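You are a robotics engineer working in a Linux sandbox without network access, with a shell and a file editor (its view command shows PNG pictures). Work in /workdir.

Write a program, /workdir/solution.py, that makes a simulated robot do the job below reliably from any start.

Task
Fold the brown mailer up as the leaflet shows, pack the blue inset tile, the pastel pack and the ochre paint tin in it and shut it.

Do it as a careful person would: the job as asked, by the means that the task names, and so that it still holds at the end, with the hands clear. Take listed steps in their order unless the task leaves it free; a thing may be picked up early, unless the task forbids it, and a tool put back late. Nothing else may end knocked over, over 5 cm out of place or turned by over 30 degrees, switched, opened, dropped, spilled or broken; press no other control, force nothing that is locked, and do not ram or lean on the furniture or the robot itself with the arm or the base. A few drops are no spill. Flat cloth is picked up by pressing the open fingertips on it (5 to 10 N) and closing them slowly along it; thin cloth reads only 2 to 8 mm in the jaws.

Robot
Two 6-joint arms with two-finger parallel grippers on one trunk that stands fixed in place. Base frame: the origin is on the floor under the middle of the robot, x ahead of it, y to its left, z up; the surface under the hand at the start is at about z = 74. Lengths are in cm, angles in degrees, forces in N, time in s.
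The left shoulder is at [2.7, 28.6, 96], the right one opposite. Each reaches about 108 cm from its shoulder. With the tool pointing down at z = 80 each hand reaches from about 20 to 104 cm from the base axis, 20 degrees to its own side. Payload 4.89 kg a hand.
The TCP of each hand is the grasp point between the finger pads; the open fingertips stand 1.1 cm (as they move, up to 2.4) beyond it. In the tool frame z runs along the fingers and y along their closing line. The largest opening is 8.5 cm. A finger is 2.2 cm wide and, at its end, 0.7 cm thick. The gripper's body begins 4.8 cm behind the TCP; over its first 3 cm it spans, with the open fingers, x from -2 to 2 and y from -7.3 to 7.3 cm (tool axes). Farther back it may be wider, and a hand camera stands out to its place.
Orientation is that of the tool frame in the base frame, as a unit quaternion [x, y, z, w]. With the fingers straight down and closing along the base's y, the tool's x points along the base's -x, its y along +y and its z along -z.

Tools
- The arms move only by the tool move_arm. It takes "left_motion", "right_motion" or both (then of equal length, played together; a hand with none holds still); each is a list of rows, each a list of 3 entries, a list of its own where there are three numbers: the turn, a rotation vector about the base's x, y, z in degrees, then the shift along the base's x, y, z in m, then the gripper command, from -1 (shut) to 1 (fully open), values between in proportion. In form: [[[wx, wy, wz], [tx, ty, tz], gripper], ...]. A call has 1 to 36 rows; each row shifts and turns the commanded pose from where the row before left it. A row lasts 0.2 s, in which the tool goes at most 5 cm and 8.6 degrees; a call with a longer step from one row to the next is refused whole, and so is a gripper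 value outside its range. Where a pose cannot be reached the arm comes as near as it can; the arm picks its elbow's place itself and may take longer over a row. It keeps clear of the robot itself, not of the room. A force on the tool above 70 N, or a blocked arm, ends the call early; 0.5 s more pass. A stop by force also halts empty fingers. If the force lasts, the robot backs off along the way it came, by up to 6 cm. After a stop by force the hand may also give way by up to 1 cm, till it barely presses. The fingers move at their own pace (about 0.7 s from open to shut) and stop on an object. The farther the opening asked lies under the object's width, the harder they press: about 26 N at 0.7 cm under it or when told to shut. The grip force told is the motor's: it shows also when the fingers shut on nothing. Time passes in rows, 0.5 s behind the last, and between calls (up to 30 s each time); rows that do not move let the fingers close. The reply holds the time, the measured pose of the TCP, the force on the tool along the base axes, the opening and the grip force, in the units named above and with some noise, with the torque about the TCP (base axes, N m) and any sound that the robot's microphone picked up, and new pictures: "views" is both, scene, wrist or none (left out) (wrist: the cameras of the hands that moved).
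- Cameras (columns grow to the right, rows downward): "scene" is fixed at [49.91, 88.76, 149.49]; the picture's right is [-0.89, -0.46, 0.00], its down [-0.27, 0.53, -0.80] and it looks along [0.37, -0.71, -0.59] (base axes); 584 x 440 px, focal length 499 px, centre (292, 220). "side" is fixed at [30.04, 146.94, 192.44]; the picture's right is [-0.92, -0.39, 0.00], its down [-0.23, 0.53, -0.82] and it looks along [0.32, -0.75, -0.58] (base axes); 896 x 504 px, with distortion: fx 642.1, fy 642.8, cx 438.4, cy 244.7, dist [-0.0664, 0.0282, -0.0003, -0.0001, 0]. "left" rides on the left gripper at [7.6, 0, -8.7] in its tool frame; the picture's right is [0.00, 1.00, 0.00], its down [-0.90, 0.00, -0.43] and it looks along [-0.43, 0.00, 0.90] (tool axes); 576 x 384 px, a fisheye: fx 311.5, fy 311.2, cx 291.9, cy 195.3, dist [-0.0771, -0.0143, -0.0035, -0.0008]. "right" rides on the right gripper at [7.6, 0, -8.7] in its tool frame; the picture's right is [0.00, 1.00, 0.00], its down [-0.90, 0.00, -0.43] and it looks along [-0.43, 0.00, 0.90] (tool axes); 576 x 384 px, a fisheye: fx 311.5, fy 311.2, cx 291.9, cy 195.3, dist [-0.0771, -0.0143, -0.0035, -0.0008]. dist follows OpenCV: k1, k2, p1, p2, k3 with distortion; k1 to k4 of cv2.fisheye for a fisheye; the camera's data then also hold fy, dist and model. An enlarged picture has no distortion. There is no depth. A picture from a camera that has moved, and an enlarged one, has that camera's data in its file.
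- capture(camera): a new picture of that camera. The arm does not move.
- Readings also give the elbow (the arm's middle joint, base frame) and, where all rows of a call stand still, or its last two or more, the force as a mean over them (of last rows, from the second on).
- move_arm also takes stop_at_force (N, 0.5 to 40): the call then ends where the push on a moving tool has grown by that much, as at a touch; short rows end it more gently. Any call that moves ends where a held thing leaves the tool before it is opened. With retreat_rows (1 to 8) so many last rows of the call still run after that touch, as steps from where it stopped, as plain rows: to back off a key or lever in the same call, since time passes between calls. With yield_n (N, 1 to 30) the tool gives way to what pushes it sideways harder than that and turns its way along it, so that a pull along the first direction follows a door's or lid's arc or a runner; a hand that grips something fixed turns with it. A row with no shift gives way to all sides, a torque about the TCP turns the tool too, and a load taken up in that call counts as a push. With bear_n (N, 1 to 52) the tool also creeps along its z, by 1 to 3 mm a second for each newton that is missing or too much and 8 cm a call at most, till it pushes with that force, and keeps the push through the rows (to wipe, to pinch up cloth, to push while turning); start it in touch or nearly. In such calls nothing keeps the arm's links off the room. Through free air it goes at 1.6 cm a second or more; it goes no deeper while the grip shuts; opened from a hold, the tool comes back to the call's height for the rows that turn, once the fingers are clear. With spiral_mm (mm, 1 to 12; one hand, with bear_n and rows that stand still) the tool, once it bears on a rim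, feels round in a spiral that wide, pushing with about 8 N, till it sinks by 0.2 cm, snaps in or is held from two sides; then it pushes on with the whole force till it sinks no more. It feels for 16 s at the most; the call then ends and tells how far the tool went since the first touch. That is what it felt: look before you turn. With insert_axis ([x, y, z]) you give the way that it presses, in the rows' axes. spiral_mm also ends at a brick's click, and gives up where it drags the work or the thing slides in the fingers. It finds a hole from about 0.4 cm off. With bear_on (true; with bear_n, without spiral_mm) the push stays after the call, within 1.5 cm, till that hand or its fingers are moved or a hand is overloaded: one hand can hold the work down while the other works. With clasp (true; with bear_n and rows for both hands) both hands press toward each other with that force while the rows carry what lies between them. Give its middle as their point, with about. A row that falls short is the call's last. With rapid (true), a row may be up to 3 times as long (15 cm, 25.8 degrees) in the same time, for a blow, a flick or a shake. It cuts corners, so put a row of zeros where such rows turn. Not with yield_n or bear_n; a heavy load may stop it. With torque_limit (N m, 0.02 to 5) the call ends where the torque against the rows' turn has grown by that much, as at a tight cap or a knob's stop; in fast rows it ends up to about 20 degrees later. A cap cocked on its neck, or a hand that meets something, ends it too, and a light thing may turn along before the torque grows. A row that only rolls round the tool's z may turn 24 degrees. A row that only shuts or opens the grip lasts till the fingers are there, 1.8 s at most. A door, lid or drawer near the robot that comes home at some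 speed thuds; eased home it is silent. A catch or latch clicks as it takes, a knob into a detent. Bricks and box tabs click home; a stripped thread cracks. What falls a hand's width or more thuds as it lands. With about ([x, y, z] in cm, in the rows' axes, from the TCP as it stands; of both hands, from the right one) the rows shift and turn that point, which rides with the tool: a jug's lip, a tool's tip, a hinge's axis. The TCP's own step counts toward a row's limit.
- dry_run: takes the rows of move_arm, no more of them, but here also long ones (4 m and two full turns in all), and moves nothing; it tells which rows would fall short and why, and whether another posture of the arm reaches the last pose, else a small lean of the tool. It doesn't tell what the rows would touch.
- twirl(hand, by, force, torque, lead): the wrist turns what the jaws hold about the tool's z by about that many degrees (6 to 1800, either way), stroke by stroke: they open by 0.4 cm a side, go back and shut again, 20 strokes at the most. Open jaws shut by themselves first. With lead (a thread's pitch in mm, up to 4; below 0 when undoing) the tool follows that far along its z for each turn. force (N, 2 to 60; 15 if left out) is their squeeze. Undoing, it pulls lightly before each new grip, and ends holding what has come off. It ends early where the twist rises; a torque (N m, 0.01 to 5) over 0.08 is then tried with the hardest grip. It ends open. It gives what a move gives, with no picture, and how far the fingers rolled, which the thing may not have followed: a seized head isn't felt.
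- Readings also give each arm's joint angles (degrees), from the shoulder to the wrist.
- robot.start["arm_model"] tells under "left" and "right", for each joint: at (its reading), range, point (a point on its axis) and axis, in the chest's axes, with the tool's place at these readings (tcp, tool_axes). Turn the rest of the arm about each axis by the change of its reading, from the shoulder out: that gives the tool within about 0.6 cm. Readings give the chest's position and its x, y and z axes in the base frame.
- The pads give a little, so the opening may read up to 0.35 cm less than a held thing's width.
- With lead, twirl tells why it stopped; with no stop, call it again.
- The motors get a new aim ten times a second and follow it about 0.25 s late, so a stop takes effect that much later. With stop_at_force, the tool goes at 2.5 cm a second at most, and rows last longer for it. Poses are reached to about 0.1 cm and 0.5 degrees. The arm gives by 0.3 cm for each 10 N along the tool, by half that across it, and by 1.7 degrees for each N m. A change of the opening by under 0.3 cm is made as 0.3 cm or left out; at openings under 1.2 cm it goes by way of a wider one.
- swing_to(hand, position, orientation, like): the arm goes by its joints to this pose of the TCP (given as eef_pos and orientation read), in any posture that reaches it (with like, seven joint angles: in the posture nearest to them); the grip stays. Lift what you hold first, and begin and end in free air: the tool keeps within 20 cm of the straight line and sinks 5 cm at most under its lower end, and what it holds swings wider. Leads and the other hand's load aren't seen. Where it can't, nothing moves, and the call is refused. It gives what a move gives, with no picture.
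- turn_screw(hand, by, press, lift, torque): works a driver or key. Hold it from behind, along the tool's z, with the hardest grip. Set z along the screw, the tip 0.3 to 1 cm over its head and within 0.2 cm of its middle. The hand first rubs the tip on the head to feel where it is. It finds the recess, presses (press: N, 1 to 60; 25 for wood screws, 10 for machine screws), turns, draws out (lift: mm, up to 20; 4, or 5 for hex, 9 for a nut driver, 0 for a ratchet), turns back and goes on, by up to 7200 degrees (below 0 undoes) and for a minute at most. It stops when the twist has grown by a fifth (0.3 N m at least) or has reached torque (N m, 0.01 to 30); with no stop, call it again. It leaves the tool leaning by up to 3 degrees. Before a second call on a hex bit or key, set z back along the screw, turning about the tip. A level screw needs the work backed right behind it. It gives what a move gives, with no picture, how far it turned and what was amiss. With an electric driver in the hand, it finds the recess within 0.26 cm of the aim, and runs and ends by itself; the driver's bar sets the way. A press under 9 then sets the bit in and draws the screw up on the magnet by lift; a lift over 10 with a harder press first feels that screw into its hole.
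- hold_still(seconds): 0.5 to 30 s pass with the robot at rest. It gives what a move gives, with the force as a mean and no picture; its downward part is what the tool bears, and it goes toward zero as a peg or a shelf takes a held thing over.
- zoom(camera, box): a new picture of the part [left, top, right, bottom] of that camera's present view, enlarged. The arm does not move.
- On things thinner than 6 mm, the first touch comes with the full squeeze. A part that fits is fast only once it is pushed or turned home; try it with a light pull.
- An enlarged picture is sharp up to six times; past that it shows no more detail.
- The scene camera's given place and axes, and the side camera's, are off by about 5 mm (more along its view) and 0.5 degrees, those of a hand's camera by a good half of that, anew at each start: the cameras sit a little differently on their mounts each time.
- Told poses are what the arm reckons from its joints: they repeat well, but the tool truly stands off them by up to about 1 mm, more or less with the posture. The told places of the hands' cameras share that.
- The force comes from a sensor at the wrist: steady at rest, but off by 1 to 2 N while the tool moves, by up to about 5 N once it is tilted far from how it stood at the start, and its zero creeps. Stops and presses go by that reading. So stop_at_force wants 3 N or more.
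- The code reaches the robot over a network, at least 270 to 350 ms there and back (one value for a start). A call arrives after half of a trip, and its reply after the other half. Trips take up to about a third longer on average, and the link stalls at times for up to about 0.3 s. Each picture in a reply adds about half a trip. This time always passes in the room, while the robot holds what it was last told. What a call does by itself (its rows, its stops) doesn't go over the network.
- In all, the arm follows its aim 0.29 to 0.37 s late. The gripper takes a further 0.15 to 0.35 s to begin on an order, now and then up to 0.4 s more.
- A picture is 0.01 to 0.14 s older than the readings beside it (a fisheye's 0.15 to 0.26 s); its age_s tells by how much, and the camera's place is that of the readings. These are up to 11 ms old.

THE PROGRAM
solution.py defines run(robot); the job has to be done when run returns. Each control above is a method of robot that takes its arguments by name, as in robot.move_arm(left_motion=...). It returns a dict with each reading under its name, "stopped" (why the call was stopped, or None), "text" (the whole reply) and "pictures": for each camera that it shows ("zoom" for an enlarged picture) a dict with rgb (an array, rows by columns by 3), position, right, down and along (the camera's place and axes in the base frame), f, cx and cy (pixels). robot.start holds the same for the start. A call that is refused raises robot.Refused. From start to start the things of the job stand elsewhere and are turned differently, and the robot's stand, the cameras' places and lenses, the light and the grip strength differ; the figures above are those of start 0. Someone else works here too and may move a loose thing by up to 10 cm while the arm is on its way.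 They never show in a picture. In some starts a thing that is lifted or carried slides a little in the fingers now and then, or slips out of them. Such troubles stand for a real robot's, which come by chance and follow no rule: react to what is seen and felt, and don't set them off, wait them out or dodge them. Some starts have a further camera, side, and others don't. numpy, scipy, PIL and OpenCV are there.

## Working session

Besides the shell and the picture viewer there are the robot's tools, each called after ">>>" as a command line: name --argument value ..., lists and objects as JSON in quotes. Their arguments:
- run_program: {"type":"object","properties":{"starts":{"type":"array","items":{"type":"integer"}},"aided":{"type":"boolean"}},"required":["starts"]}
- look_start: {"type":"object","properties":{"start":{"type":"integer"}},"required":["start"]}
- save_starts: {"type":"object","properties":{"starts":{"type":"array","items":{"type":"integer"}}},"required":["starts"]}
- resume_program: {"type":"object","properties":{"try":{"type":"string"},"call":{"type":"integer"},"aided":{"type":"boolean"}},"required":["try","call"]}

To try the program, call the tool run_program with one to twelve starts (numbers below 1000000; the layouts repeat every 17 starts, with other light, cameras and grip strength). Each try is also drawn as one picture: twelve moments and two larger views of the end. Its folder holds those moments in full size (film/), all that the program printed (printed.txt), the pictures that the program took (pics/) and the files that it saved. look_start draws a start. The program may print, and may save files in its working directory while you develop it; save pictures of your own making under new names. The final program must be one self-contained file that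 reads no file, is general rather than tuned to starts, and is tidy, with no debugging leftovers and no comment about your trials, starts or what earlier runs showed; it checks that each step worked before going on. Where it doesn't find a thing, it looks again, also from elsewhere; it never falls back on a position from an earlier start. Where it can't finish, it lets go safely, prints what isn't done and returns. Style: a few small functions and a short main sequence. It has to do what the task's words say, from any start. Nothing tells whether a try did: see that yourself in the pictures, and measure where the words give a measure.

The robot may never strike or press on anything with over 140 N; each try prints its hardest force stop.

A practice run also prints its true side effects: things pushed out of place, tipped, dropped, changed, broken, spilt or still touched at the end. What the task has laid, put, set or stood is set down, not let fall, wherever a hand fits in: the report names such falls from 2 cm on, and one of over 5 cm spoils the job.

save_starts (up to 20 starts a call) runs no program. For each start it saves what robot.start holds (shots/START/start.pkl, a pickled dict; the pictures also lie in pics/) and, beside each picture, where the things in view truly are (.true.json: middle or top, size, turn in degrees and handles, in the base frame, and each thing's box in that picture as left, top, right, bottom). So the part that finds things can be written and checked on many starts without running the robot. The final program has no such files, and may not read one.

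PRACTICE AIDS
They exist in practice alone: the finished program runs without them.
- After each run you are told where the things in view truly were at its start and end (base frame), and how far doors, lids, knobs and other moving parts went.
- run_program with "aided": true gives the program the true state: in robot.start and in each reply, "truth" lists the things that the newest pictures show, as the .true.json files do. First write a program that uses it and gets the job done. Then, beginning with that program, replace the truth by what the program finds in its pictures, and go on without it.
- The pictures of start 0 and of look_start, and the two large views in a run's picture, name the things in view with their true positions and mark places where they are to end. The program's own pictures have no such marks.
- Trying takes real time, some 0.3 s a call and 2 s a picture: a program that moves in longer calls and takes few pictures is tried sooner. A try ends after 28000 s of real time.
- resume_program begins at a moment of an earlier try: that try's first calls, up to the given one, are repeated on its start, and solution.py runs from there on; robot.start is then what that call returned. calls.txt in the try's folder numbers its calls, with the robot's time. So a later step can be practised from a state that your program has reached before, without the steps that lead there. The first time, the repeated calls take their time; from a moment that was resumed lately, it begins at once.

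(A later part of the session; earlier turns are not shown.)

>>> run_program --starts '[52305,52306,52307,52308,52309,52310,52311,52312,52313,52314,52315,52316]'

```text
start 52305: the program ran to its end; ended at 750 s after 280 calls; force stops 0; side effects: none; picture: runs/049_start52305/film.png
truly, at the start (base frame, cm): brown mailer middle [71.9, -5.0, 74.1], turned -67.0 degrees; blue inset tile middle [75.2, 29.1, 74.8], turned -71.0 degrees; brown mailer inside top [72.2, -4.8, 74.3], turned -67.0 degrees; pastel pack middle [74.9, -43.3, 74.8], turned 18.0 degrees; ochre paint tin middle [86.3, -39.0, 74.8], turned -103.0 degrees; brown mailer right front ear middle [68.2, -20.5, 74.1], turned to -0.0 degrees (shut 90.0, open 0.0); brown mailer left inner wall middle [63.9, 13.8, 74.1], turned to 0.0 degrees (shut 90.0, open 0.0); brown mailer left wall top middle [65.3, 10.7, 74.1], turned to 0.0 degrees (shut 90.0, open 0.0); brown mailer front wall middle [63.1, -8.7, 74.1], turned to 0.0 degrees (shut 90.0, open 0.0); brown mailer left front ear middle [58.2, 3.2, 74.1], turned to -0.0 degrees (shut 90.0, open 0.0); brown mailer left outer wall middle [66.6, 7.5, 74.1], turned to 0.0 degrees (shut 90.0, open 0.0); brown mailer right wall top middle [78.5, -20.6, 74.1], turned to 0.0 degrees (shut 90.0, open 0.0); brown mailer right inner wall middle [79.8, -23.8, 74.1], turned to 0.0 degrees (shut 90.0, open 0.0); brown mailer right outer wall middle [77.1, -17.4, 74.1], turned to 0.0 degrees (shut 90.0, open 0.0); brown mailer left back ear middle [75.5, 10.5, 74.1], turned to 0.0 degrees (shut 90.0, open 0.0)
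truly, at the end (base frame, cm): brown mailer middle [67.9, -4.5, 74.1], turned -88.0 degrees; blue inset tile middle [65.3, -1.6, 75.1], turned -87.0 degrees; brown mailer inside top [68.3, -4.5, 74.3], turned -88.0 degrees; pastel pack middle [68.3, -7.8, 75.1], turned 3.0 degrees; ochre paint tin middle [70.8, -1.6, 75.1], turned -117.0 degrees; brown mailer right wall top middle [68.3, -14.5, 80.4], turned to 92.1 degrees (shut 90.0, open 0.0); brown mailer left wall top middle [67.5, 5.5, 80.5], turned to 87.4 degrees (shut 90.0, open 0.0); brown mailer right outer wall middle [68.3, -14.8, 77.3], turned to 89.6 degrees (shut 90.0, open 0.0); brown mailer right front ear middle [64.8, -14.6, 77.2], turned to 89.6 degrees (shut 90.0, open 0.0); brown mailer right inner wall middle [68.3, -14.1, 77.3], turned to 87.3 degrees (shut 90.0, open 0.0); brown mailer left outer wall middle [67.5, 5.8, 77.3], turned to 89.6 degrees (shut 90.0, open 0.0); brown mailer right lid wing middle [68.3, -13.5, 78.0], turned to 94.6 degrees (shut 90.0, open 0.0); brown mailer left front ear middle [64.0, 5.4, 77.2], turned to 89.6 degrees (shut 90.0, open 0.0); brown mailer right back ear middle [71.8, -14.4, 77.1], turned to 89.6 degrees (shut 90.0, open 0.0); brown mailer left inner wall middle [67.5, 5.1, 77.4], turned to 91.9 degrees (shut 90.0, open 0.0); brown mailer left lid wing middle [67.6, 4.5, 78.0], turned to 94.4 degrees (shut 90.0, open 0.0)
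truly, parts that move: brown mailer right front ear turns from 90 (shut) to 0 (open) degrees: -0 at the start, -5.2 to 159.1 on the way, 89.6 at the end; brown mailer left inner wall turns from 90 (shut) to 0 (open) degrees: 0 at the start, 0 to 109.2 on the way, 91.9 at the end; brown mailer left wall top turns from 90 (shut) to 0 (open) degrees: 0 at the start, -0.2 to 99.6 on the way, 87.4 at the end; brown mailer front wall turns from 90 (shut) to 0 (open) degrees: 0 at the start, 0 to 137.4 on the way, 89.4 at the end; brown mailer left front ear turns from 90 (shut) to 0 (open) degrees: -0 at the start, -5.2 to 154.1 on the way, 89.6 at the end; brown mailer left outer wall turns from 90 (shut) to 0 (open) degrees: 0 at the start, 0 to 90.4 on the way, 89.6 at the end; brown mailer right wall top turns from 90 (shut) to 0 (open) degrees: 0 at the start, -0.2 to 99.3 on the way, 92.1 at the end; brown mailer right inner wall turns from 90 (shut) to 0 (open) degrees: 0 at the start, 0 to 109.5 on the way, 87.3 at the end

start 52306: the program ran to its end; ended at 791 s after 308 calls; force stops 0; side effects: none; picture: runs/049_start52306/film.png
truly, at the start (base frame, cm): brown mailer middle [72.1, -1.6, 74.1], turned -109.0 degrees; blue inset tile middle [83.0, 36.2, 74.8], turned -112.0 degrees; brown mailer inside top [72.5, -1.7, 74.3], turned -109.0 degrees; pastel pack middle [72.7, -36.7, 74.8], turned -14.0 degrees; ochre paint tin middle [95.0, -31.3, 74.8], turned -79.0 degrees; brown mailer left front ear middle [67.5, 13.6, 74.1], turned to -0.0 degrees (shut 90.0, open 0.0); brown mailer right front ear middle [58.9, -10.6, 74.1], turned to -0.0 degrees (shut 90.0, open 0.0); brown mailer right inner wall middle [65.3, -20.9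, 74.1], turned to 0.0 degrees (shut 90.0, open 0.0); brown mailer right wall top middle [66.4, -17.6, 74.1], turned to 0.0 degrees (shut 90.0, open 0.0); brown mailer left inner wall middle [78.9, 17.6, 74.1], turned to 0.0 degrees (shut 90.0, open 0.0); brown mailer left wall top middle [77.7, 14.4, 74.1], turned to 0.0 degrees (shut 90.0, open 0.0); brown mailer right outer wall middle [67.6, -14.4, 74.1], turned to 0.0 degrees (shut 90.0, open 0.0); brown mailer left outer wall middle [76.6, 11.1, 74.1], turned to 0.0 degrees (shut 90.0, open 0.0); brown mailer front wall middle [63.1, 1.5, 74.1], turned to 0.0 degrees (shut 90.0, open 0.0); brown mailer right back ear middle [76.7, -16.9, 74.1], turned to 0.0 degrees (shut 90.0, open 0.0); brown mailer left back ear middle [85.2, 7.4, 74.1], turned to 0.0 degrees (shut 90.0, open 0.0)
truly, at the end (base frame, cm): brown mailer middle [67.8, -4.7, 74.1], turned -92.0 degrees; blue inset tile middle [65.3, -1.7, 75.1], turned -92.0 degrees; brown mailer inside top [68.2, -4.7, 74.3], turned -92.0 degrees; pastel pack middle [68.1, -8.1, 75.1], turned -2.0 degrees; ochre paint tin middle [70.9, -1.5, 75.1], turned -89.0 degrees; brown mailer right wall top middle [67.4, -14.7, 80.4], turned to 92.0 degrees (shut 90.0, open 0.0); brown mailer left wall top middle [68.2, 5.3, 80.5], turned to 90.4 degrees (shut 90.0, open 0.0); brown mailer right outer wall middle [67.4, -15.1, 77.3], turned to 89.6 degrees (shut 90.0, open 0.0); brown mailer right front ear middle [63.8, -14.6, 77.2], turned to 89.6 degrees (shut 90.0, open 0.0); brown mailer left outer wall middle [68.2, 5.6, 77.3], turned to 89.6 degrees (shut 90.0, open 0.0); brown mailer left front ear middle [64.6, 5.4, 77.2], turned to 89.6 degrees (shut 90.0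, open 0.0); brown mailer right inner wall middle [67.4, -14.3, 77.3], turned to 87.3 degrees (shut 90.0, open 0.0); brown mailer right lid wing middle [67.4, -13.8, 78.0], turned to 93.6 degrees (shut 90.0, open 0.0); brown mailer left inner wall middle [68.2, 4.9, 77.3], turned to 89.0 degrees (shut 90.0, open 0.0); brown mailer left lid wing middle [68.2, 4.3, 78.0], turned to 95.2 degrees (shut 90.0, open 0.0); brown mailer right back ear middle [70.9, -14.9, 77.1], turned to 89.6 degrees (shut 90.0, open 0.0)
truly, parts that move: brown mailer left front ear turns from 90 (shut) to 0 (open) degrees: -0 at the start, -5.8 to 161.4 on the way, 89.6 at the end; brown mailer right front ear turns from 90 (shut) to 0 (open) degrees: -0 at the start, -5.8 to 157.4 on the way, 89.6 at the end; brown mailer right inner wall turns from 90 (shut) to 0 (open) degrees: 0 at the start, 0 to 106.9 on the way, 87.3 at the end; brown mailer right wall top turns from 90 (shut) to 0 (open) degrees: 0 at the start, -0.1 to 99.5 on the way, 92 at the end; brown mailer left inner wall turns from 90 (shut) to 0 (open) degrees: 0 at the start, 0 to 109.5 on the way, 89 at the end; brown mailer left wall top turns from 90 (shut) to 0 (open) degrees: 0 at the start, -0.3 to 99.3 on the way, 90.4 at the end; brown mailer right outer wall turns from 90 (shut) to 0 (open) degrees: 0 at the start, 0 to 90.4 on the way, 89.6 at the end; brown mailer left outer wall turns from 90 (shut) to 0 (open) degrees: 0 at the start, 0 to 90.4 on the way, 89.6 at the end

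start 52307: the program ran to its end; ended at 810 s after 323 calls; force stops 0; side effects: none; picture: runs/049_start52307/film.png
truly, at the start (base frame, cm): brown mailer middle [74.0, 4.0, 74.1], turned -71.0 degrees; blue inset tile middle [77.4, 29.0, 74.8], turned -66.0 degrees; brown mailer inside top [74.4, 4.1, 74.3], turned -71.0 degrees; pastel pack middle [70.3, -33.3, 74.8], turned 11.0 degrees; ochre paint tin middle [73.9, -24.4, 74.8], turned -124.0 degrees; brown mailer left inner wall middle [67.3, 23.3, 74.1], turned to 0.0 degrees (shut 90.0, open 0.0); brown mailer left wall top middle [68.5, 20.0, 74.1], turned to 0.0 degrees (shut 90.0, open 0.0); brown mailer right front ear middle [69.4, -11.3, 74.1], turned to -0.0 degrees (shut 90.0, open 0.0); brown mailer left outer wall middle [69.6, 16.7, 74.1], turned to 0.0 degrees (shut 90.0, open 0.0); brown mailer left back ear middle [78.7, 19.2, 74.1], turned to 0.0 degrees (shut 90.0, open 0.0); brown mailer left front ear middle [60.9, 13.0, 74.1], turned to -0.0 degrees (shut 90.0, open 0.0); brown mailer front wall middle [65.0, 0.9, 74.1], turned to 0.0 degrees (shut 90.0, open 0.0); brown mailer left lid wing middle [88.3, 21.2, 74.1], turned to 0.0 degrees (shut 90.0, open 0.0); brown mailer right outer wall middle [78.5, -8.8, 74.1], turned to 0.0 degrees (shut 90.0, open 0.0); brown mailer right wall top middle [79.6, -12.1, 74.1], turned to 0.0 degrees (shut 90.0, open 0.0); brown mailer right inner wall middle [80.7, -15.3, 74.1], turned to 0.0 degrees (shut 90.0, open 0.0)
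truly, at the end (base frame, cm): brown mailer middle [67.9, -4.5, 74.1], turned -88.0 degrees; blue inset tile middle [65.3, -1.6, 75.1], turned -88.0 degrees; brown mailer inside top [68.3, -4.5, 74.3], turned -88.0 degrees; pastel pack middle [68.4, -7.8, 75.1], turned 2.0 degrees; ochre paint tin middle [70.7, -1.5, 75.1], turned -139.0 degrees; brown mailer right wall top middle [68.3, -14.5, 80.5], turned to 86.5 degrees (shut 90.0, open 0.0); brown mailer left wall top middle [67.6, 5.5, 80.5], turned to 88.1 degrees (shut 90.0, open 0.0); brown mailer right outer wall middle [68.3, -14.8, 77.3], turned to 89.6 degrees (shut 90.0, open 0.0); brown mailer right front ear middle [64.7, -14.6, 77.2], turned to 89.6 degrees (shut 90.0, open 0.0); brown mailer left outer wall middle [67.6, 5.9, 77.3], turned to 89.6 degrees (shut 90.0, open 0.0); brown mailer left front ear middle [64.0, 5.4, 77.2], turned to 89.6 degrees (shut 90.0, open 0.0); brown mailer right inner wall middle [68.3, -14.1, 77.4], turned to 92.8 degrees (shut 90.0, open 0.0); brown mailer right lid wing middle [68.2, -13.5, 78.0], turned to 93.5 degrees (shut 90.0, open 0.0); brown mailer left inner wall middle [67.6, 5.1, 77.4], turned to 91.3 degrees (shut 90.0, open 0.0); brown mailer left lid wing middle [67.6, 4.6, 78.0], turned to 93.0 degrees (shut 90.0, open 0.0); brown mailer right back ear middle [71.8, -14.4, 77.1], turned to 89.6 degrees (shut 90.0, open 0.0)
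truly, parts that move: brown mailer left inner wall turns from 90 (shut) to 0 (open) degrees: 0 at the start, 0 to 110 on the way, 91.3 at the end; brown mailer left wall top turns from 90 (shut) to 0 (open) degrees: 0 at the start, -0.3 to 99.3 on the way, 88.1 at the end; brown mailer right front ear turns from 90 (shut) to 0 (open) degrees: -0 at the start, -3.8 to 160.2 on the way, 89.6 at the end; brown mailer left outer wall turns from 90 (shut) to 0 (open) degrees: 0 at the start, 0 to 90.4 on the way, 89.6 at the end; brown mailer left back ear turns from 90 (shut) to 0 (open) degrees: 0 at the start, -27.4 to 150.5 on the way, 89.6 at the end; brown mailer left front ear turns from 90 (shut) to 0 (open) degrees: -0 at the start, -3.8 to 157.5 on the way, 89.6 at the end; brown mailer front wall turns from 90 (shut) to 0 (open) degrees: 0 at the start, 0 to 136.5 on the way, 89.4 at the end; brown mailer left lid wing turns from 90 (shut) to 0 (open) degrees: 0 at the start, -29.5 to 157.2 on the way, 93 at the end

start 52308: the program ran to its end; ended at 799 s after 315 calls; force stops 0; side effects: none; picture: runs/049_start52308/film.png
truly, at the start (base frame, cm): brown mailer middle [74.4, -7.4, 74.1], turned -67.0 degrees; blue inset tile middle [75.7, 29.7, 74.8], turned -78.0 degrees; brown mailer inside top [74.8, -7.2, 74.3], turned -67.0 degrees; pastel pack middle [68.9, -33.5, 74.8], turned 30.0 degrees; ochre paint tin middle [95.7, -24.7, 74.8], turned -65.0 degrees; brown mailer left inner wall middle [66.5, 11.5, 74.1], turned to 0.0 degrees (shut 90.0, open 0.0); brown mailer left front ear middle [60.7, 0.9, 74.1], turned to -0.0 degrees (shut 90.0, open 0.0); brown mailer left wall top middle [67.8, 8.3, 74.1], turned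 to 0.0 degrees (shut 90.0, open 0.0); brown mailer left outer wall middle [69.2, 5.1, 74.1], turned to 0.0 degrees (shut 90.0, open 0.0); brown mailer right front ear middle [70.7, -22.9, 74.1], turned to -0.0 degrees (shut 90.0, open 0.0); brown mailer left back ear middle [78.1, 8.1, 74.1], turned to 0.0 degrees (shut 90.0, open 0.0); brown mailer front wall middle [65.6, -11.0, 74.1], turned to 0.0 degrees (shut 90.0, open 0.0); brown mailer right wall top middle [81.0, -23.0, 74.1], turned to 0.0 degrees (shut 90.0, open 0.0); brown mailer right outer wall middle [79.6, -19.8, 74.1], turned to 0.0 degrees (shut 90.0, open 0.0); brown mailer right inner wall middle [82.3, -26.2, 74.1], turned to 0.0 degrees (shut 90.0, open 0.0); brown mailer back wall middle [83.2, -3.7, 74.1], turned to -0.0 degrees (shut 90.0, open 0.0)
truly, at the end (base frame, cm): brown mailer middle [70.9, -4.2, 74.1], turned -84.0 degrees; blue inset tile middle [68.0, -1.3, 75.1], turned -84.0 degrees; brown mailer inside top [71.3, -4.1, 74.3], turned -84.0 degrees; pastel pack middle [71.4, -7.3, 75.1], turned 5.0 degrees; ochre paint tin middle [73.3, -0.9, 75.1], turned -70.0 degrees; brown mailer left lid wing middle [70.4, 4.9, 83.6], turned to 92.8 degrees (shut 90.0, open 0.0); brown mailer left wall top middle [69.8, 5.8, 80.5], turned to 87.6 degrees (shut 90.0, open 0.0); brown mailer left front ear middle [66.3, 5.4, 77.2], turned to 89.6 degrees (shut 90.0, open 0.0); brown mailer left outer wall middle [69.8, 6.1, 77.3], turned to 89.6 degrees (shut 90.0, open 0.0); brown mailer tuck flap middle [66.4, -4.6, 88.7], turned to 69.9 degrees (shut 90.0, open 0.0); brown mailer left inner wall middle [69.9, 5.4, 77.4], turned to 91.8 degrees (shut 90.0, open 0.0); brown mailer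 left back ear middle [73.4, 6.2, 77.2], turned to 89.6 degrees (shut 90.0, open 0.0); brown mailer lid middle [73.1, -3.9, 85.1], turned to 41.8 degrees (shut 90.0, open 0.0); brown mailer front wall middle [64.5, -4.8, 77.3], turned to 89.5 degrees (shut 90.0, open 0.0); brown mailer back wall middle [77.3, -3.5, 77.3], turned to 89.9 degrees (shut 90.0, open 0.0); brown mailer right lid wing middle [72.3, -13.1, 83.6], turned to 93.5 degrees (shut 90.0, open 0.0)
truly, parts that move: brown mailer left inner wall turns from 90 (shut) to 0 (open) degrees: 0 at the start, 0 to 109.1 on the way, 91.8 at the end; brown mailer left front ear turns from 90 (shut) to 0 (open) degrees: -0 at the start, -4.9 to 157.9 on the way, 89.6 at the end; brown mailer left wall top turns from 90 (shut) to 0 (open) degrees: 0 at the start, -0.1 to 99.4 on the way, 87.6 at the end; brown mailer left outer wall turns from 90 (shut) to 0 (open) degrees: 0 at the start, 0 to 90.4 on the way, 89.6 at the end; brown mailer right front ear turns from 90 (shut) to 0 (open) degrees: -0 at the start, -4.9 to 157.7 on the way, 89.6 at the end; brown mailer left back ear turns from 90 (shut) to 0 (open) degrees: 0 at the start, -28.7 to 146.8 on the way, 89.6 at the end; brown mailer front wall turns from 90 (shut) to 0 (open) degrees: 0 at the start, 0 to 137.1 on the way, 89.5 at the end; brown mailer right wall top turns from 90 (shut) to 0 (open) degrees: 0 at the start, -0.2 to 99.3 on the way, 91.4 at the end
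Stopped, because the mailer is not held down. Not done: shut the mailer.

start 52309: the program ran to its end; ended at 790 s after 306 calls; force stops 0; side effects: none; picture: runs/049_start52309/film.png
truly, at the start (base frame, cm): brown mailer middle [70.6, 3.4, 74.1], turned -101.0 degrees; blue inset tile middle [83.0, 28.3, 74.8], turned -108.0 degrees; brown mailer inside top [71.0, 3.3, 74.3], turned -101.0 degrees; pastel pack middle [67.7, -28.0, 74.8], turned 19.0 degrees; ochre paint tin middle [76.9, -32.4, 74.8], turned -62.0 degrees; brown mailer right front ear middle [59.0, -7.5, 74.1], turned to -0.0 degrees (shut 90.0, open 0.0); brown mailer right inner wall middle [66.8, -16.7, 74.1], turned to 0.0 degrees (shut 90.0, open 0.0); brown mailer right wall top middle [67.5, -13.3, 74.1], turned to 0.0 degrees (shut 90.0, open 0.0); brown mailer right outer wall middle [68.1, -9.9, 74.1], turned to 0.0 degrees (shut 90.0, open 0.0); brown mailer left inner wall middle [74.4, 23.4, 74.1], turned to 0.0 degrees (shut 90.0, open 0.0); brown mailer left front ear middle [63.7, 17.8, 74.1], turned to -0.0 degrees (shut 90.0, open 0.0); brown mailer left wall top middle [73.8, 20.1, 74.1], turned to 0.0 degrees (shut 90.0, open 0.0); brown mailer left outer wall middle [73.1, 16.6, 74.1], turned to 0.0 degrees (shut 90.0, open 0.0); brown mailer right back ear middle [77.5, -11.0, 74.1], turned to 0.0 degrees (shut 90.0, open 0.0); brown mailer front wall middle [61.3, 5.1, 74.1], turned to 0.0 degrees (shut 90.0, open 0.0); brown mailer left back ear middle [82.3, 14.3, 74.1], turned to 0.0 degrees (shut 90.0, open 0.0)
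truly, at the end (base frame, cm): brown mailer middle [68.8, -4.5, 74.1], turned -83.0 degrees; blue inset tile middle [65.7, -1.9, 75.1], turned -83.0 degrees; brown mailer inside top [69.2, -4.4, 74.3], turned -83.0 degrees; pastel pack middle [69.8, -7.8, 75.1], turned 7.0 degrees; ochre paint tin middle [71.5, -1.4, 75.1], turned -69.0 degrees; brown mailer left lid wing middle [68.2, 4.6, 83.6], turned to 93.2 degrees (shut 90.0, open 0.0); brown mailer right lid wing middle [70.2, -13.4, 83.6], turned to 94.3 degrees (shut 90.0, open 0.0); brown mailer left wall top middle [67.6, 5.5, 80.5], turned to 88.7 degrees (shut 90.0, open 0.0); brown mailer right wall top middle [69.9, -14.4, 80.5], turned to 90.1 degrees (shut 90.0, open 0.0); brown mailer right front ear middle [66.4, -14.8, 77.2], turned to 89.6 degrees (shut 90.0, open 0.0); brown mailer left outer wall middle [67.6, 5.8, 77.3], turned to 89.6 degrees (shut 90.0, open 0.0); brown mailer right outer wall middle [70.0, -14.7, 77.3], turned to 89.6 degrees (shut 90.0, open 0.0); brown mailer left front ear middle [64.1, 5.1, 77.2], turned to 89.6 degrees (shut 90.0, open 0.0); brown mailer left inner wall middle [67.7, 5.1, 77.4], turned to 90.6 degrees (shut 90.0, open 0.0); brown mailer left back ear middle [71.2, 5.9, 77.2], turned to 89.6 degrees (shut 90.0, open 0.0); brown mailer right inner wall middle [69.9, -14.0, 77.3], turned to 89.2 degrees (shut 90.0, open 0.0)
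truly, parts that move: brown mailer right front ear turns from 90 (shut) to 0 (open) degrees: -0 at the start, -10.5 to 156.7 on the way, 89.6 at the end; brown mailer right inner wall turns from 90 (shut) to 0 (open) degrees: 0 at the start, 0 to 109.3 on the way, 89.2 at the end; brown mailer right wall top turns from 90 (shut) to 0 (open) degrees: 0 at the start, -0.1 to 99.4 on the way, 90.1 at the end; brown mailer right outer wall turns from 90 (shut) to 0 (open) degrees: 0 at the start, 0 to 90.4 on the way, 89.6 at the end; brown mailer left inner wall turns from 90 (shut) to 0 (open) degrees: 0 at the start, 0 to 109.1 on the way, 90.6 at the end; brown mailer left front ear turns from 90 (shut) to 0 (open) degrees: -0 at the start, -10.5 to 163.8 on the way, 89.6 at the end; brown mailer left wall top turns from 90 (shut) to 0 (open) degrees: 0 at the start, -0.2 to 99.1 on the way, 88.7 at the end; brown mailer left outer wall turns from 90 (shut) to 0 (open) degrees: 0 at the start, 0 to 90.4 on the way, 89.6 at the end

start 52310: the program ran to its end; ended at 791 s after 296 calls; force stops 0; side effects: none; picture: runs/049_start52310/film.png
truly, at the start (base frame, cm): brown mailer middle [71.3, -2.1, 74.1], turned -100.0 degrees; blue inset tile middle [80.7, 33.3, 74.8], turned -80.0 degrees; brown mailer inside top [71.7, -2.1, 74.3], turned -100.0 degrees; pastel pack middle [71.0, -30.7, 74.8], turned -12.0 degrees; ochre paint tin middle [91.3, -25.0, 74.8], turned -102.0 degrees; brown mailer left inner wall middle [74.7, 18.1, 74.1], turned to 0.0 degrees (shut 90.0, open 0.0); brown mailer left front ear middle [64.1, 12.2, 74.1], turned to -0.0 degrees (shut 90.0, open 0.0); brown mailer left wall top middle [74.1,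 14.7, 74.1], turned to 0.0 degrees (shut 90.0, open 0.0); brown mailer left outer wall middle [73.5, 11.2, 74.1], turned to 0.0 degrees (shut 90.0, open 0.0); brown mailer left back ear middle [82.7, 9.0, 74.1], turned to 0.0 degrees (shut 90.0, open 0.0); brown mailer front wall middle [61.9, -0.5, 74.1], turned to 0.0 degrees (shut 90.0, open 0.0); brown mailer right inner wall middle [67.8, -22.2, 74.1], turned to 0.0 degrees (shut 90.0, open 0.0); brown mailer right front ear middle [59.8, -13.2, 74.1], turned to -0.0 degrees (shut 90.0, open 0.0); brown mailer right wall top middle [68.4, -18.8, 74.1], turned to 0.0 degrees (shut 90.0, open 0.0); brown mailer right outer wall middle [69.0, -15.4, 74.1], turned to 0.0 degrees (shut 90.0, open 0.0); brown mailer back wall middle [80.7, -3.7, 74.1], turned to -0.0 degrees (shut 90.0, open 0.0)
truly, at the end (base frame, cm): brown mailer middle [67.8, -4.4, 74.1], turned -91.0 degrees; blue inset tile middle [65.4, -1.5, 75.1], turned -91.0 degrees; brown mailer inside top [68.2, -4.4, 74.3], turned -91.0 degrees; pastel pack middle [68.0, -7.7, 75.1], turned -1.0 degrees; ochre paint tin middle [70.4, -1.4, 75.1], turned -114.0 degrees; brown mailer right wall top middle [67.7, -14.4, 80.4], turned to 91.6 degrees (shut 90.0, open 0.0); brown mailer left wall top middle [68.0, 5.6, 80.5], turned to 90.2 degrees (shut 90.0, open 0.0); brown mailer right outer wall middle [67.7, -14.7, 77.3], turned to 89.6 degrees (shut 90.0, open 0.0); brown mailer right front ear middle [64.1, -14.4, 77.2], turned to 89.6 degrees (shut 90.0, open 0.0); brown mailer left outer wall middle [68.0, 6.0, 77.3], turned to 89.6 degrees (shut 90.0, open 0.0); brown mailer left front ear middle [64.4, 5.7, 77.2], turned to 89.9 degrees (shut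 90.0, open 0.0); brown mailer right inner wall middle [67.7, -14.0, 77.3], turned to 87.7 degrees (shut 90.0, open 0.0); brown mailer right lid wing middle [67.7, -13.4, 78.0], turned to 93.5 degrees (shut 90.0, open 0.0); brown mailer left inner wall middle [68.0, 5.2, 77.3], turned to 89.1 degrees (shut 90.0, open 0.0); brown mailer left lid wing middle [67.9, 4.7, 78.0], turned to 93.5 degrees (shut 90.0, open 0.0); brown mailer right back ear middle [71.2, -14.4, 77.1], turned to 89.6 degrees (shut 90.0, open 0.0)
truly, parts that move: brown mailer left inner wall turns from 90 (shut) to 0 (open) degrees: 0 at the start, 0 to 110.3 on the way, 89.1 at the end; brown mailer left front ear turns from 90 (shut) to 0 (open) degrees: -0 at the start, -8.8 to 164.5 on the way, 89.9 at the end; brown mailer left wall top turns from 90 (shut) to 0 (open) degrees: 0 at the start, -0.2 to 99 on the way, 90.2 at the end; brown mailer left outer wall turns from 90 (shut) to 0 (open) degrees: 0 at the start, 0 to 90.4 on the way, 89.6 at the end; brown mailer left back ear turns from 90 (shut) to 0 (open) degrees: 0 at the start, -23.8 to 146.2 on the way, 89.6 at the end; brown mailer front wall turns from 90 (shut) to 0 (open) degrees: 0 at the start, 0 to 139.1 on the way, 89.4 at the end; brown mailer right inner wall turns from 90 (shut) to 0 (open) degrees: 0 at the start, 0 to 109.4 on the way, 87.7 at the end; brown mailer right front ear turns from 90 (shut) to 0 (open) degrees: -0 at the start, -8.8 to 157.1 on the way, 89.6 at the end

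start 52311: the program ran to its end; ended at 772 s after 295 calls; force stops 0; side effects: none; picture: runs/049_start52311/film.png
truly, at the start (base frame, cm): brown mailer middle [72.3, -1.5, 74.1], turned -114.0 degrees; blue inset tile middle [65.0, 21.6, 74.8], turned -93.0 degrees; brown mailer inside top [72.6, -1.6, 74.3], turned -114.0 degrees; pastel pack middle [73.8, -38.6, 74.8], turned -32.0 degrees; ochre paint tin middle [83.9, -31.4, 74.8], turned -53.0 degrees; brown mailer right inner wall middle [64.0, -20.1, 74.1], turned to 0.0 degrees (shut 90.0, open 0.0); brown mailer left front ear middle [68.9, 14.1, 74.1], turned to -0.0 degrees (shut 90.0, open 0.0); brown mailer front wall middle [63.6, 2.4, 74.1], turned to 0.0 degrees (shut 90.0, open 0.0); brown mailer right wall top middle [65.4, -17.0, 74.1], turned to 0.0 degrees (shut 90.0, open 0.0); brown mailer right back ear middle [75.7, -17.1, 74.1], turned to 0.0 degrees (shut 90.0, open 0.0); brown mailer right lid wing middle [85.0, -19.8, 74.1], turned to 0.0 degrees (shut 90.0, open 0.0); brown mailer right outer wall middle [66.8, -13.8, 74.1], turned to 0.0 degrees (shut 90.0, open 0.0); brown mailer left outer wall middle [77.8, 10.9, 74.1], turned to 0.0 degrees (shut 90.0, open 0.0); brown mailer right front ear middle [58.5, -9.4, 74.1], turned to -0.0 degrees (shut 90.0, open 0.0); brown mailer left wall top middle [79.2, 14.0, 74.1], turned to 0.0 degrees (shut 90.0, open 0.0); brown mailer left inner wall middle [80.6, 17.2, 74.1], turned to 0.0 degrees (shut 90.0, open 0.0)
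truly, at the end (base frame, cm): brown mailer middle [68.1, -4.7, 74.1], turned -91.0 degrees; blue inset tile middle [65.5, -1.8, 75.1], turned -91.0 degrees; brown mailer inside top [68.5, -4.8, 74.3], turned -91.0 degrees; pastel pack middle [68.5, -8.2, 75.1], turned 0.0 degrees; ochre paint tin middle [70.9, -1.6, 75.1], turned -69.0 degrees; brown mailer right wall top middle [68.0, -14.8, 80.4], turned to 92.8 degrees (shut 90.0, open 0.0); brown mailer left wall top middle [68.2, 5.3, 80.4], turned to 91.1 degrees (shut 90.0, open 0.0); brown mailer right outer wall middle [68.0, -15.1, 77.3], turned to 89.6 degrees (shut 90.0, open 0.0); brown mailer right front ear middle [64.5, -14.7, 77.2], turned to 89.6 degrees (shut 90.0, open 0.0); brown mailer left outer wall middle [68.2, 5.6, 77.3], turned to 89.6 degrees (shut 90.0, open 0.0); brown mailer right inner wall middle [68.0, -14.4, 77.3], turned to 86.6 degrees (shut 90.0, open 0.0); brown mailer left front ear middle [64.7, 5.3, 77.2], turned to 89.8 degrees (shut 90.0, open 0.0); brown mailer right lid wing middle [68.0, -13.8, 78.0], turned to 94.2 degrees (shut 90.0, open 0.0); brown mailer left inner wall middle [68.2, 4.9, 77.3], turned to 88.2 degrees (shut 90.0, open 0.0); brown mailer right back ear middle [71.5, -14.8, 77.1], turned to 89.6 degrees (shut 90.0, open 0.0); brown mailer left lid wing middle [68.2, 4.3, 78.0], turned to 93.7 degrees (shut 90.0, open 0.0)
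truly, parts that move: brown mailer right inner wall turns from 90 (shut) to 0 (open) degrees: 0 at the start, 0 to 108.2 on the way, 86.6 at the end; brown mailer left front ear turns from 90 (shut) to 0 (open) degrees: -0 at the start, -7.7 to 166.9 on the way, 89.8 at the end; brown mailer front wall turns from 90 (shut) to 0 (open) degrees: 0 at the start, 0 to 138.6 on the way, 89.4 at the end; brown mailer right wall top turns from 90 (shut) to 0 (open) degrees: 0 at the start, -0.1 to 99.5 on the way, 92.8 at the end; brown mailer right back ear turns from 90 (shut) to 0 (open) degrees: 0 at the start, -45.2 to 150.1 on the way, 89.6 at the end; brown mailer right lid wing turns from 90 (shut) to 0 (open) degrees: 0 at the start, -28.7 to 158.7 on the way, 94.2 at the end; brown mailer right outer wall turns from 90 (shut) to 0 (open) degrees: 0 at the start, 0 to 90.4 on the way, 89.6 at the end; brown mailer left outer wall turns from 90 (shut) to 0 (open) degrees: 0 at the start, 0 to 90.4 on the way, 89.6 at the end

start 52312: the program ran to its end; ended at 762 s after 302 calls; force stops 0; side effects: none; picture: runs/049_start52312/film.png
truly, at the start (base frame, cm): brown mailer middle [73.8, -5.6, 74.1], turned -78.0 degrees; blue inset tile middle [75.7, 36.7, 74.8], turned -108.0 degrees; brown mailer inside top [74.2, -5.5, 74.3], turned -78.0 degrees; pastel pack middle [67.6, -34.1, 74.8], turned -1.0 degrees; ochre paint tin middle [88.7, -35.0, 74.8], turned -98.0 degrees; brown mailer left inner wall middle [69.4, 14.3, 74.1], turned to 0.0 degrees (shut 90.0, open 0.0); brown mailer left wall top middle [70.1, 11.0, 74.1], turned to 0.0 degrees (shut 90.0, open 0.0); brown mailer left outer wall middle [70.9, 7.6, 74.1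], turned to 0.0 degrees (shut 90.0, open 0.0); brown mailer left front ear middle [61.8, 4.9, 74.1], turned to -0.0 degrees (shut 90.0, open 0.0); brown mailer left back ear middle [80.2, 9.0, 74.1], turned to 0.0 degrees (shut 90.0, open 0.0); brown mailer right front ear middle [67.4, -20.2, 74.1], turned to -0.0 degrees (shut 90.0, open 0.0); brown mailer front wall middle [64.5, -7.7, 74.1], turned to 0.0 degrees (shut 90.0, open 0.0); brown mailer left lid wing middle [89.9, 9.8, 74.1], turned to 0.0 degrees (shut 90.0, open 0.0); brown mailer back wall middle [83.1, -3.6, 74.1], turned to -0.0 degrees (shut 90.0, open 0.0); brown mailer right outer wall middle [76.7, -18.8, 74.1], turned to 0.0 degrees (shut 90.0, open 0.0); brown mailer right wall top middle [77.5, -22.2, 74.1], turned to 0.0 degrees (shut 90.0, open 0.0)
truly, at the end (base frame, cm): brown mailer middle [67.3, -4.5, 74.1], turned -89.0 degrees; blue inset tile middle [64.7, -1.4, 75.1], turned -89.0 degrees; brown mailer inside top [67.7, -4.5, 74.3], turned -89.0 degrees; ochre paint tin middle [70.2, -1.6, 75.1], turned -113.0 degrees; brown mailer right wall top middle [67.4, -14.5, 80.4], turned to 90.6 degrees (shut 90.0, open 0.0); brown mailer left wall top middle [67.1, 5.5, 80.5], turned to 87.9 degrees (shut 90.0, open 0.0); brown mailer right outer wall middle [67.4, -14.8, 77.3], turned to 89.6 degrees (shut 90.0, open 0.0); brown mailer left outer wall middle [67.1, 5.9, 77.3], turned to 89.6 degrees (shut 90.0, open 0.0); brown mailer right inner wall middle [67.4, -14.1, 77.3], turned to 88.7 degrees (shut 90.0, open 0.0); brown mailer right lid wing middle [67.5, -13.5, 78.0], turned to 93.5 degrees (shut 90.0, open 0.0); brown mailer left front ear middle [63.5, 5.5, 77.2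], turned to 89.6 degrees (shut 90.0, open 0.0); brown mailer left inner wall middle [67.1, 5.2, 77.4], turned to 91.4 degrees (shut 90.0, open 0.0); brown mailer right back ear middle [70.9, -14.4, 77.2], turned to 89.6 degrees (shut 90.0, open 0.0); brown mailer left lid wing middle [67.2, 4.6, 78.0], turned to 93.5 degrees (shut 90.0, open 0.0); brown mailer left back ear middle [70.6, 5.6, 77.2], turned to 89.6 degrees (shut 90.0, open 0.0); brown mailer lid middle [67.4, -4.5, 80.3], turned to 90.8 degrees (shut 90.0, open 0.0)
truly, parts that move: brown mailer left inner wall turns from 90 (shut) to 0 (open) degrees: 0 at the start, 0 to 109.7 on the way, 91.4 at the end; brown mailer left wall top turns from 90 (shut) to 0 (open) degrees: 0 at the start, -0.2 to 99.2 on the way, 87.9 at the end; brown mailer left outer wall turns from 90 (shut) to 0 (open) degrees: 0 at the start, 0 to 90.4 on the way, 89.6 at the end; brown mailer left front ear turns from 90 (shut) to 0 (open) degrees: -0 at the start, -5.4 to 158.9 on the way, 89.6 at the end; brown mailer left back ear turns from 90 (shut) to 0 (open) degrees: 0 at the start, -27 to 147.2 on the way, 89.6 at the end; brown mailer right front ear turns from 90 (shut) to 0 (open) degrees: -0 at the start, -5.4 to 160.2 on the way, 89.6 at the end; brown mailer front wall turns from 90 (shut) to 0 (open) degrees: 0 at the start, 0 to 137.4 on the way, 89.6 at the end; brown mailer left lid wing turns from 90 (shut) to 0 (open) degrees: 0 at the start, -29.6 to 157.9 on the way, 93.5 at the end

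start 52313: the program ran to its end; ended at 778 s after 298 calls; force stops 0; side effects: none; picture: runs/049_start52313/film.png
truly, at the start (base frame, cm): brown mailer middle [72.4, -5.1, 74.1], turned -118.0 degrees; blue inset tile middle [69.0, 34.3, 74.8], turned -54.0 degrees; brown mailer inside top [72.8, -5.3, 74.3], turned -118.0 degrees; pastel pack middle [74.9, -29.6, 74.8], turned 2.0 degrees; ochre paint tin middle [78.8, -36.8, 74.8], turned -93.0 degrees; brown mailer left front ear middle [70.2, 10.7, 74.1], turned to -0.0 degrees (shut 90.0, open 0.0); brown mailer left inner wall middle [82.1, 12.9, 74.1], turned to 0.0 degrees (shut 90.0, open 0.0); brown mailer left wall top middle [80.5, 9.9, 74.1], turned to 0.0 degrees (shut 90.0, open 0.0); brown mailer left outer wall middle [78.8, 6.8, 74.1], turned to 0.0 degrees (shut 90.0, open 0.0); brown mailer right inner wall middle [62.8, -23.1, 74.1], turned to 0.0 degrees (shut 90.0, open 0.0); brown mailer right wall top middle [64.4, -20.1, 74.1], turned to 0.0 degrees (shut 90.0, open 0.0); brown mailer front wall middle [64.0, -0.6, 74.1], turned to 0.0 degrees (shut 90.0, open 0.0); brown mailer right outer wall middle [66.0, -17.0, 74.1], turned to 0.0 degrees (shut 90.0, open 0.0); brown mailer left back ear middle [86.8, 1.8, 74.1], turned to 0.0 degrees (shut 90.0, open 0.0); brown mailer right front ear middle [58.0, -12.0, 74.1], turned to -0.0 degrees (shut 90.0, open 0.0); brown mailer right back ear middle [74.6, -20.9, 74.1], turned to 0.0 degrees (shut 90.0, open 0.0)
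truly, at the end (base frame, cm): brown mailer middle [68.0, -4.5, 74.1], turned -92.0 degrees; blue inset tile middle [65.7, -1.4, 75.1], turned -3.0 degrees; brown mailer inside top [68.4, -4.5, 74.3], turned -92.0 degrees; pastel pack middle [68.3, -7.8, 75.1], turned -2.0 degrees; ochre paint tin middle [71.3, -1.7, 75.1], turned -106.0 degrees; brown mailer right wall top middle [67.6, -14.5, 80.4], turned to 92.1 degrees (shut 90.0, open 0.0); brown mailer left wall top middle [68.5, 5.5, 80.5], turned to 88.8 degrees (shut 90.0, open 0.0); brown mailer right outer wall middle [67.6, -14.9, 77.3], turned to 89.6 degrees (shut 90.0, open 0.0); brown mailer right front ear middle [64.1, -14.4, 77.2], turned to 89.6 degrees (shut 90.0, open 0.0); brown mailer left outer wall middle [68.5, 5.8, 77.3], turned to 89.6 degrees (shut 90.0, open 0.0); brown mailer left front ear middle [64.9, 5.6, 77.2], turned to 89.7 degrees (shut 90.0, open 0.0); brown mailer right inner wall middle [67.6, -14.1, 77.3], turned to 87.3 degrees (shut 90.0, open 0.0); brown mailer right lid wing middle [67.6, -13.5, 78.0], turned to 94.4 degrees (shut 90.0, open 0.0); brown mailer left inner wall middle [68.4, 5.1, 77.4], turned to 90.6 degrees (shut 90.0, open 0.0); brown mailer left lid wing middle [68.4, 4.5, 78.0], turned to 94.2 degrees (shut 90.0, open 0.0); brown mailer right back ear middle [71.1, -14.7, 77.1], turned to 89.6 degrees (shut 90.0, open 0.0)
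truly, parts that move: brown mailer left front ear turns from 90 (shut) to 0 (open) degrees: -0 at the start, -8.7 to 161 on the way, 89.7 at the end; brown mailer left inner wall turns from 90 (shut) to 0 (open) degrees: 0 at the start, 0 to 109.2 on the way, 90.6 at the end; brown mailer left wall top turns from 90 (shut) to 0 (open) degrees: 0 at the start, -0.2 to 98.8 on the way, 88.8 at the end; brown mailer left outer wall turns from 90 (shut) to 0 (open) degrees: 0 at the start, 0 to 90.4 on the way, 89.6 at the end; brown mailer right inner wall turns from 90 (shut) to 0 (open) degrees: 0 at the start, 0 to 108.8 on the way, 87.3 at the end; brown mailer right wall top turns from 90 (shut) to 0 (open) degrees: 0 at the start, -0.2 to 99.4 on the way, 92.1 at the end; brown mailer front wall turns from 90 (shut) to 0 (open) degrees: 0 at the start, 0 to 139.1 on the way, 89.4 at the end; brown mailer right outer wall turns from 90 (shut) to 0 (open) degrees: 0 at the start, 0 to 90.4 on the way, 89.6 at the end

start 52314: the program ran to its end; ended at 770 s after 306 calls; force stops 0; side effects: none; picture: runs/049_start52314/film.png
truly, at the start (base frame, cm): brown mailer middle [74.0, -2.3, 74.1], turned -93.0 degrees; blue inset tile middle [86.7, 24.6, 74.8], turned -54.0 degrees; brown mailer inside top [74.4, -2.3, 74.3], turned -93.0 degrees; pastel pack middle [68.5, -33.8, 74.8], turned -32.0 degrees; ochre paint tin middle [86.0, -23.9, 74.8], turned -82.0 degrees; brown mailer right inner wall middle [72.9, -22.7, 74.1], turned to 0.0 degrees (shut 90.0, open 0.0); brown mailer right wall top middle [73.1, -19.3, 74.1], turned to 0.0 degrees (shut 90.0, open 0.0); brown mailer left inner wall middle [75.1, 18.1, 74.1],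 turned to 0.0 degrees (shut 90.0, open 0.0); brown mailer right outer wall middle [73.3, -15.8, 74.1], turned to 0.0 degrees (shut 90.0, open 0.0); brown mailer left wall top middle [74.9, 14.7, 74.1], turned to 0.0 degrees (shut 90.0, open 0.0); brown mailer right front ear middle [63.9, -14.6, 74.1], turned to -0.0 degrees (shut 90.0, open 0.0); brown mailer left outer wall middle [74.7, 11.2, 74.1], turned to 0.0 degrees (shut 90.0, open 0.0); brown mailer left front ear middle [65.3, 11.1, 74.1], turned to -0.0 degrees (shut 90.0, open 0.0); brown mailer right back ear middle [82.7, -15.6, 74.1], turned to 0.0 degrees (shut 90.0, open 0.0); brown mailer left back ear middle [84.1, 10.0, 74.1], turned to 0.0 degrees (shut 90.0, open 0.0); brown mailer right lid wing middle [92.4, -14.9, 74.1], turned to 0.0 degrees (shut 90.0, open 0.0)
truly, at the end (base frame, cm): brown mailer middle [67.4, -4.3, 74.1], turned -89.0 degrees; blue inset tile middle [64.9, -1.3, 75.1], turned 2.0 degrees; brown mailer inside top [67.8, -4.3, 74.3], turned -89.0 degrees; pastel pack middle [67.8, -7.6, 75.1], turned 1.0 degrees; ochre paint tin middle [70.4, -1.5, 75.1], turned -98.0 degrees; brown mailer right wall top middle [67.6, -14.3, 80.5], turned to 89.8 degrees (shut 90.0, open 0.0); brown mailer left wall top middle [67.2, 5.7, 80.5], turned to 88.0 degrees (shut 90.0, open 0.0); brown mailer right outer wall middle [67.6, -14.7, 77.3], turned to 89.6 degrees (shut 90.0, open 0.0); brown mailer right front ear middle [64.0, -14.4, 77.2], turned to 89.6 degrees (shut 90.0, open 0.0); brown mailer left outer wall middle [67.2, 6.1, 77.3], turned to 89.6 degrees (shut 90.0, open 0.0); brown mailer right inner wall middle [67.6, -13.9, 77.4], turned to 89.6 degrees (shut 90.0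, open 0.0); brown mailer right lid wing middle [67.6, -13.3, 78.0], turned to 94.3 degrees (shut 90.0, open 0.0); brown mailer left front ear middle [63.7, 5.7, 77.2], turned to 89.6 degrees (shut 90.0, open 0.0); brown mailer left inner wall middle [67.3, 5.3, 77.4], turned to 91.3 degrees (shut 90.0, open 0.0); brown mailer right back ear middle [71.1, -14.3, 77.1], turned to 89.6 degrees (shut 90.0, open 0.0); brown mailer left lid wing middle [67.3, 4.7, 78.0], turned to 94.0 degrees (shut 90.0, open 0.0)
truly, parts that move: brown mailer right inner wall turns from 90 (shut) to 0 (open) degrees: 0 at the start, 0 to 109.1 on the way, 89.6 at the end; brown mailer right wall top turns from 90 (shut) to 0 (open) degrees: 0 at the start, -0.2 to 99.4 on the way, 89.8 at the end; brown mailer left inner wall turns from 90 (shut) to 0 (open) degrees: 0 at the start, 0 to 109.2 on the way, 91.3 at the end; brown mailer right outer wall turns from 90 (shut) to 0 (open) degrees: 0 at the start, 0 to 90.4 on the way, 89.6 at the end; brown mailer left wall top turns from 90 (shut) to 0 (open) degrees: 0 at the start, -0.2 to 99.3 on the way, 88 at the end; brown mailer right front ear turns from 90 (shut) to 0 (open) degrees: -0 at the start, -9.2 to 156.3 on the way, 89.6 at the end; brown mailer left outer wall turns from 90 (shut) to 0 (open) degrees: 0 at the start, 0 to 90.4 on the way, 89.6 at the end; brown mailer left front ear turns from 90 (shut) to 0 (open) degrees: -0 at the start, -9.2 to 159.6 on the way, 89.6 at the end

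start 52315: the program ran to its end; ended at 806 s after 315 calls; force stops 0; side effects: none; picture: runs/049_start52315/film.png
truly, at the start (base frame, cm): brown mailer middle [73.9, -6.4, 74.1], turned -73.0 degrees; blue inset tile middle [79.6, 33.5, 74.8], turned -57.0 degrees; brown mailer inside top [74.2, -6.3, 74.3], turned -73.0 degrees; pastel pack middle [73.5, -34.8, 74.8], turned -33.0 degrees; ochre paint tin middle [95.6, -20.9, 74.8], turned -108.0 degrees; brown mailer left inner wall middle [68.1, 13.1, 74.1], turned to 0.0 degrees (shut 90.0, open 0.0); brown mailer left wall top middle [69.0, 9.8, 74.1], turned to 0.0 degrees (shut 90.0, open 0.0); brown mailer left front ear middle [61.2, 3.2, 74.1], turned to -0.0 degrees (shut 90.0, open 0.0); brown mailer left outer wall middle [70.0, 6.5, 74.1], turned to 0.0 degrees (shut 90.0, open 0.0); brown mailer right front ear middle [68.5, -21.4, 74.1], turned to -0.0 degrees (shut 90.0, open 0.0); brown mailer left back ear middle [79.2, 8.6, 74.1], turned to 0.0 degrees (shut 90.0, open 0.0); brown mailer right inner wall middle [79.7, -26.0, 74.1], turned to 0.0 degrees (shut 90.0, open 0.0); brown mailer right wall top middle [78.7, -22.7, 74.1], turned to 0.0 degrees (shut 90.0, open 0.0); brown mailer right outer wall middle [77.7, -19.4, 74.1], turned to 0.0 degrees (shut 90.0, open 0.0); brown mailer front wall middle [64.7, -9.2, 74.1], turned to 0.0 degrees (shut 90.0, open 0.0); brown mailer left lid wing middle [88.9, 10.1, 74.1], turned to 0.0 degrees (shut 90.0, open 0.0)
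truly, at the end (base frame, cm): brown mailer middle [67.5, -4.4, 74.1], turned -90.0 degrees; blue inset tile middle [64.9, -1.4, 75.1], turned -89.0 degrees; pastel pack middle [67.8, -7.7, 75.1], turned 0.0 degrees; ochre paint tin middle [70.1, -1.3, 75.1], turned -118.0 degrees; brown mailer right wall top middle [67.6, -14.5, 80.5], turned to 87.7 degrees (shut 90.0, open 0.0); brown mailer left wall top middle [67.4, 5.6, 80.5], turned to 86.0 degrees (shut 90.0, open 0.0); brown mailer right outer wall middle [67.6, -14.8, 77.3], turned to 89.6 degrees (shut 90.0, open 0.0); brown mailer left outer wall middle [67.4, 5.9, 77.3], turned to 89.6 degrees (shut 90.0, open 0.0); brown mailer right inner wall middle [67.5, -14.1, 77.4], turned to 91.6 degrees (shut 90.0, open 0.0); brown mailer left front ear middle [63.8, 5.5, 77.2], turned to 89.6 degrees (shut 90.0, open 0.0); brown mailer right lid wing middle [67.6, -13.5, 78.0], turned to 93.9 degrees (shut 90.0, open 0.0); brown mailer left inner wall middle [67.4, 5.2, 77.4], turned to 93.3 degrees (shut 90.0, open 0.0); brown mailer left lid wing middle [67.4, 4.6, 78.0], turned to 93.6 degrees (shut 90.0, open 0.0); brown mailer left back ear middle [70.9, 5.6, 77.1], turned to 89.6 degrees (shut 90.0, open 0.0); brown mailer lid middle [67.6, -4.4, 80.3], turned to 90.6 degrees (shut 90.0, open 0.0); brown mailer tuck flap middle [61.4, -4.5, 77.4], turned to 89.0 degrees (shut 90.0, open 0.0)
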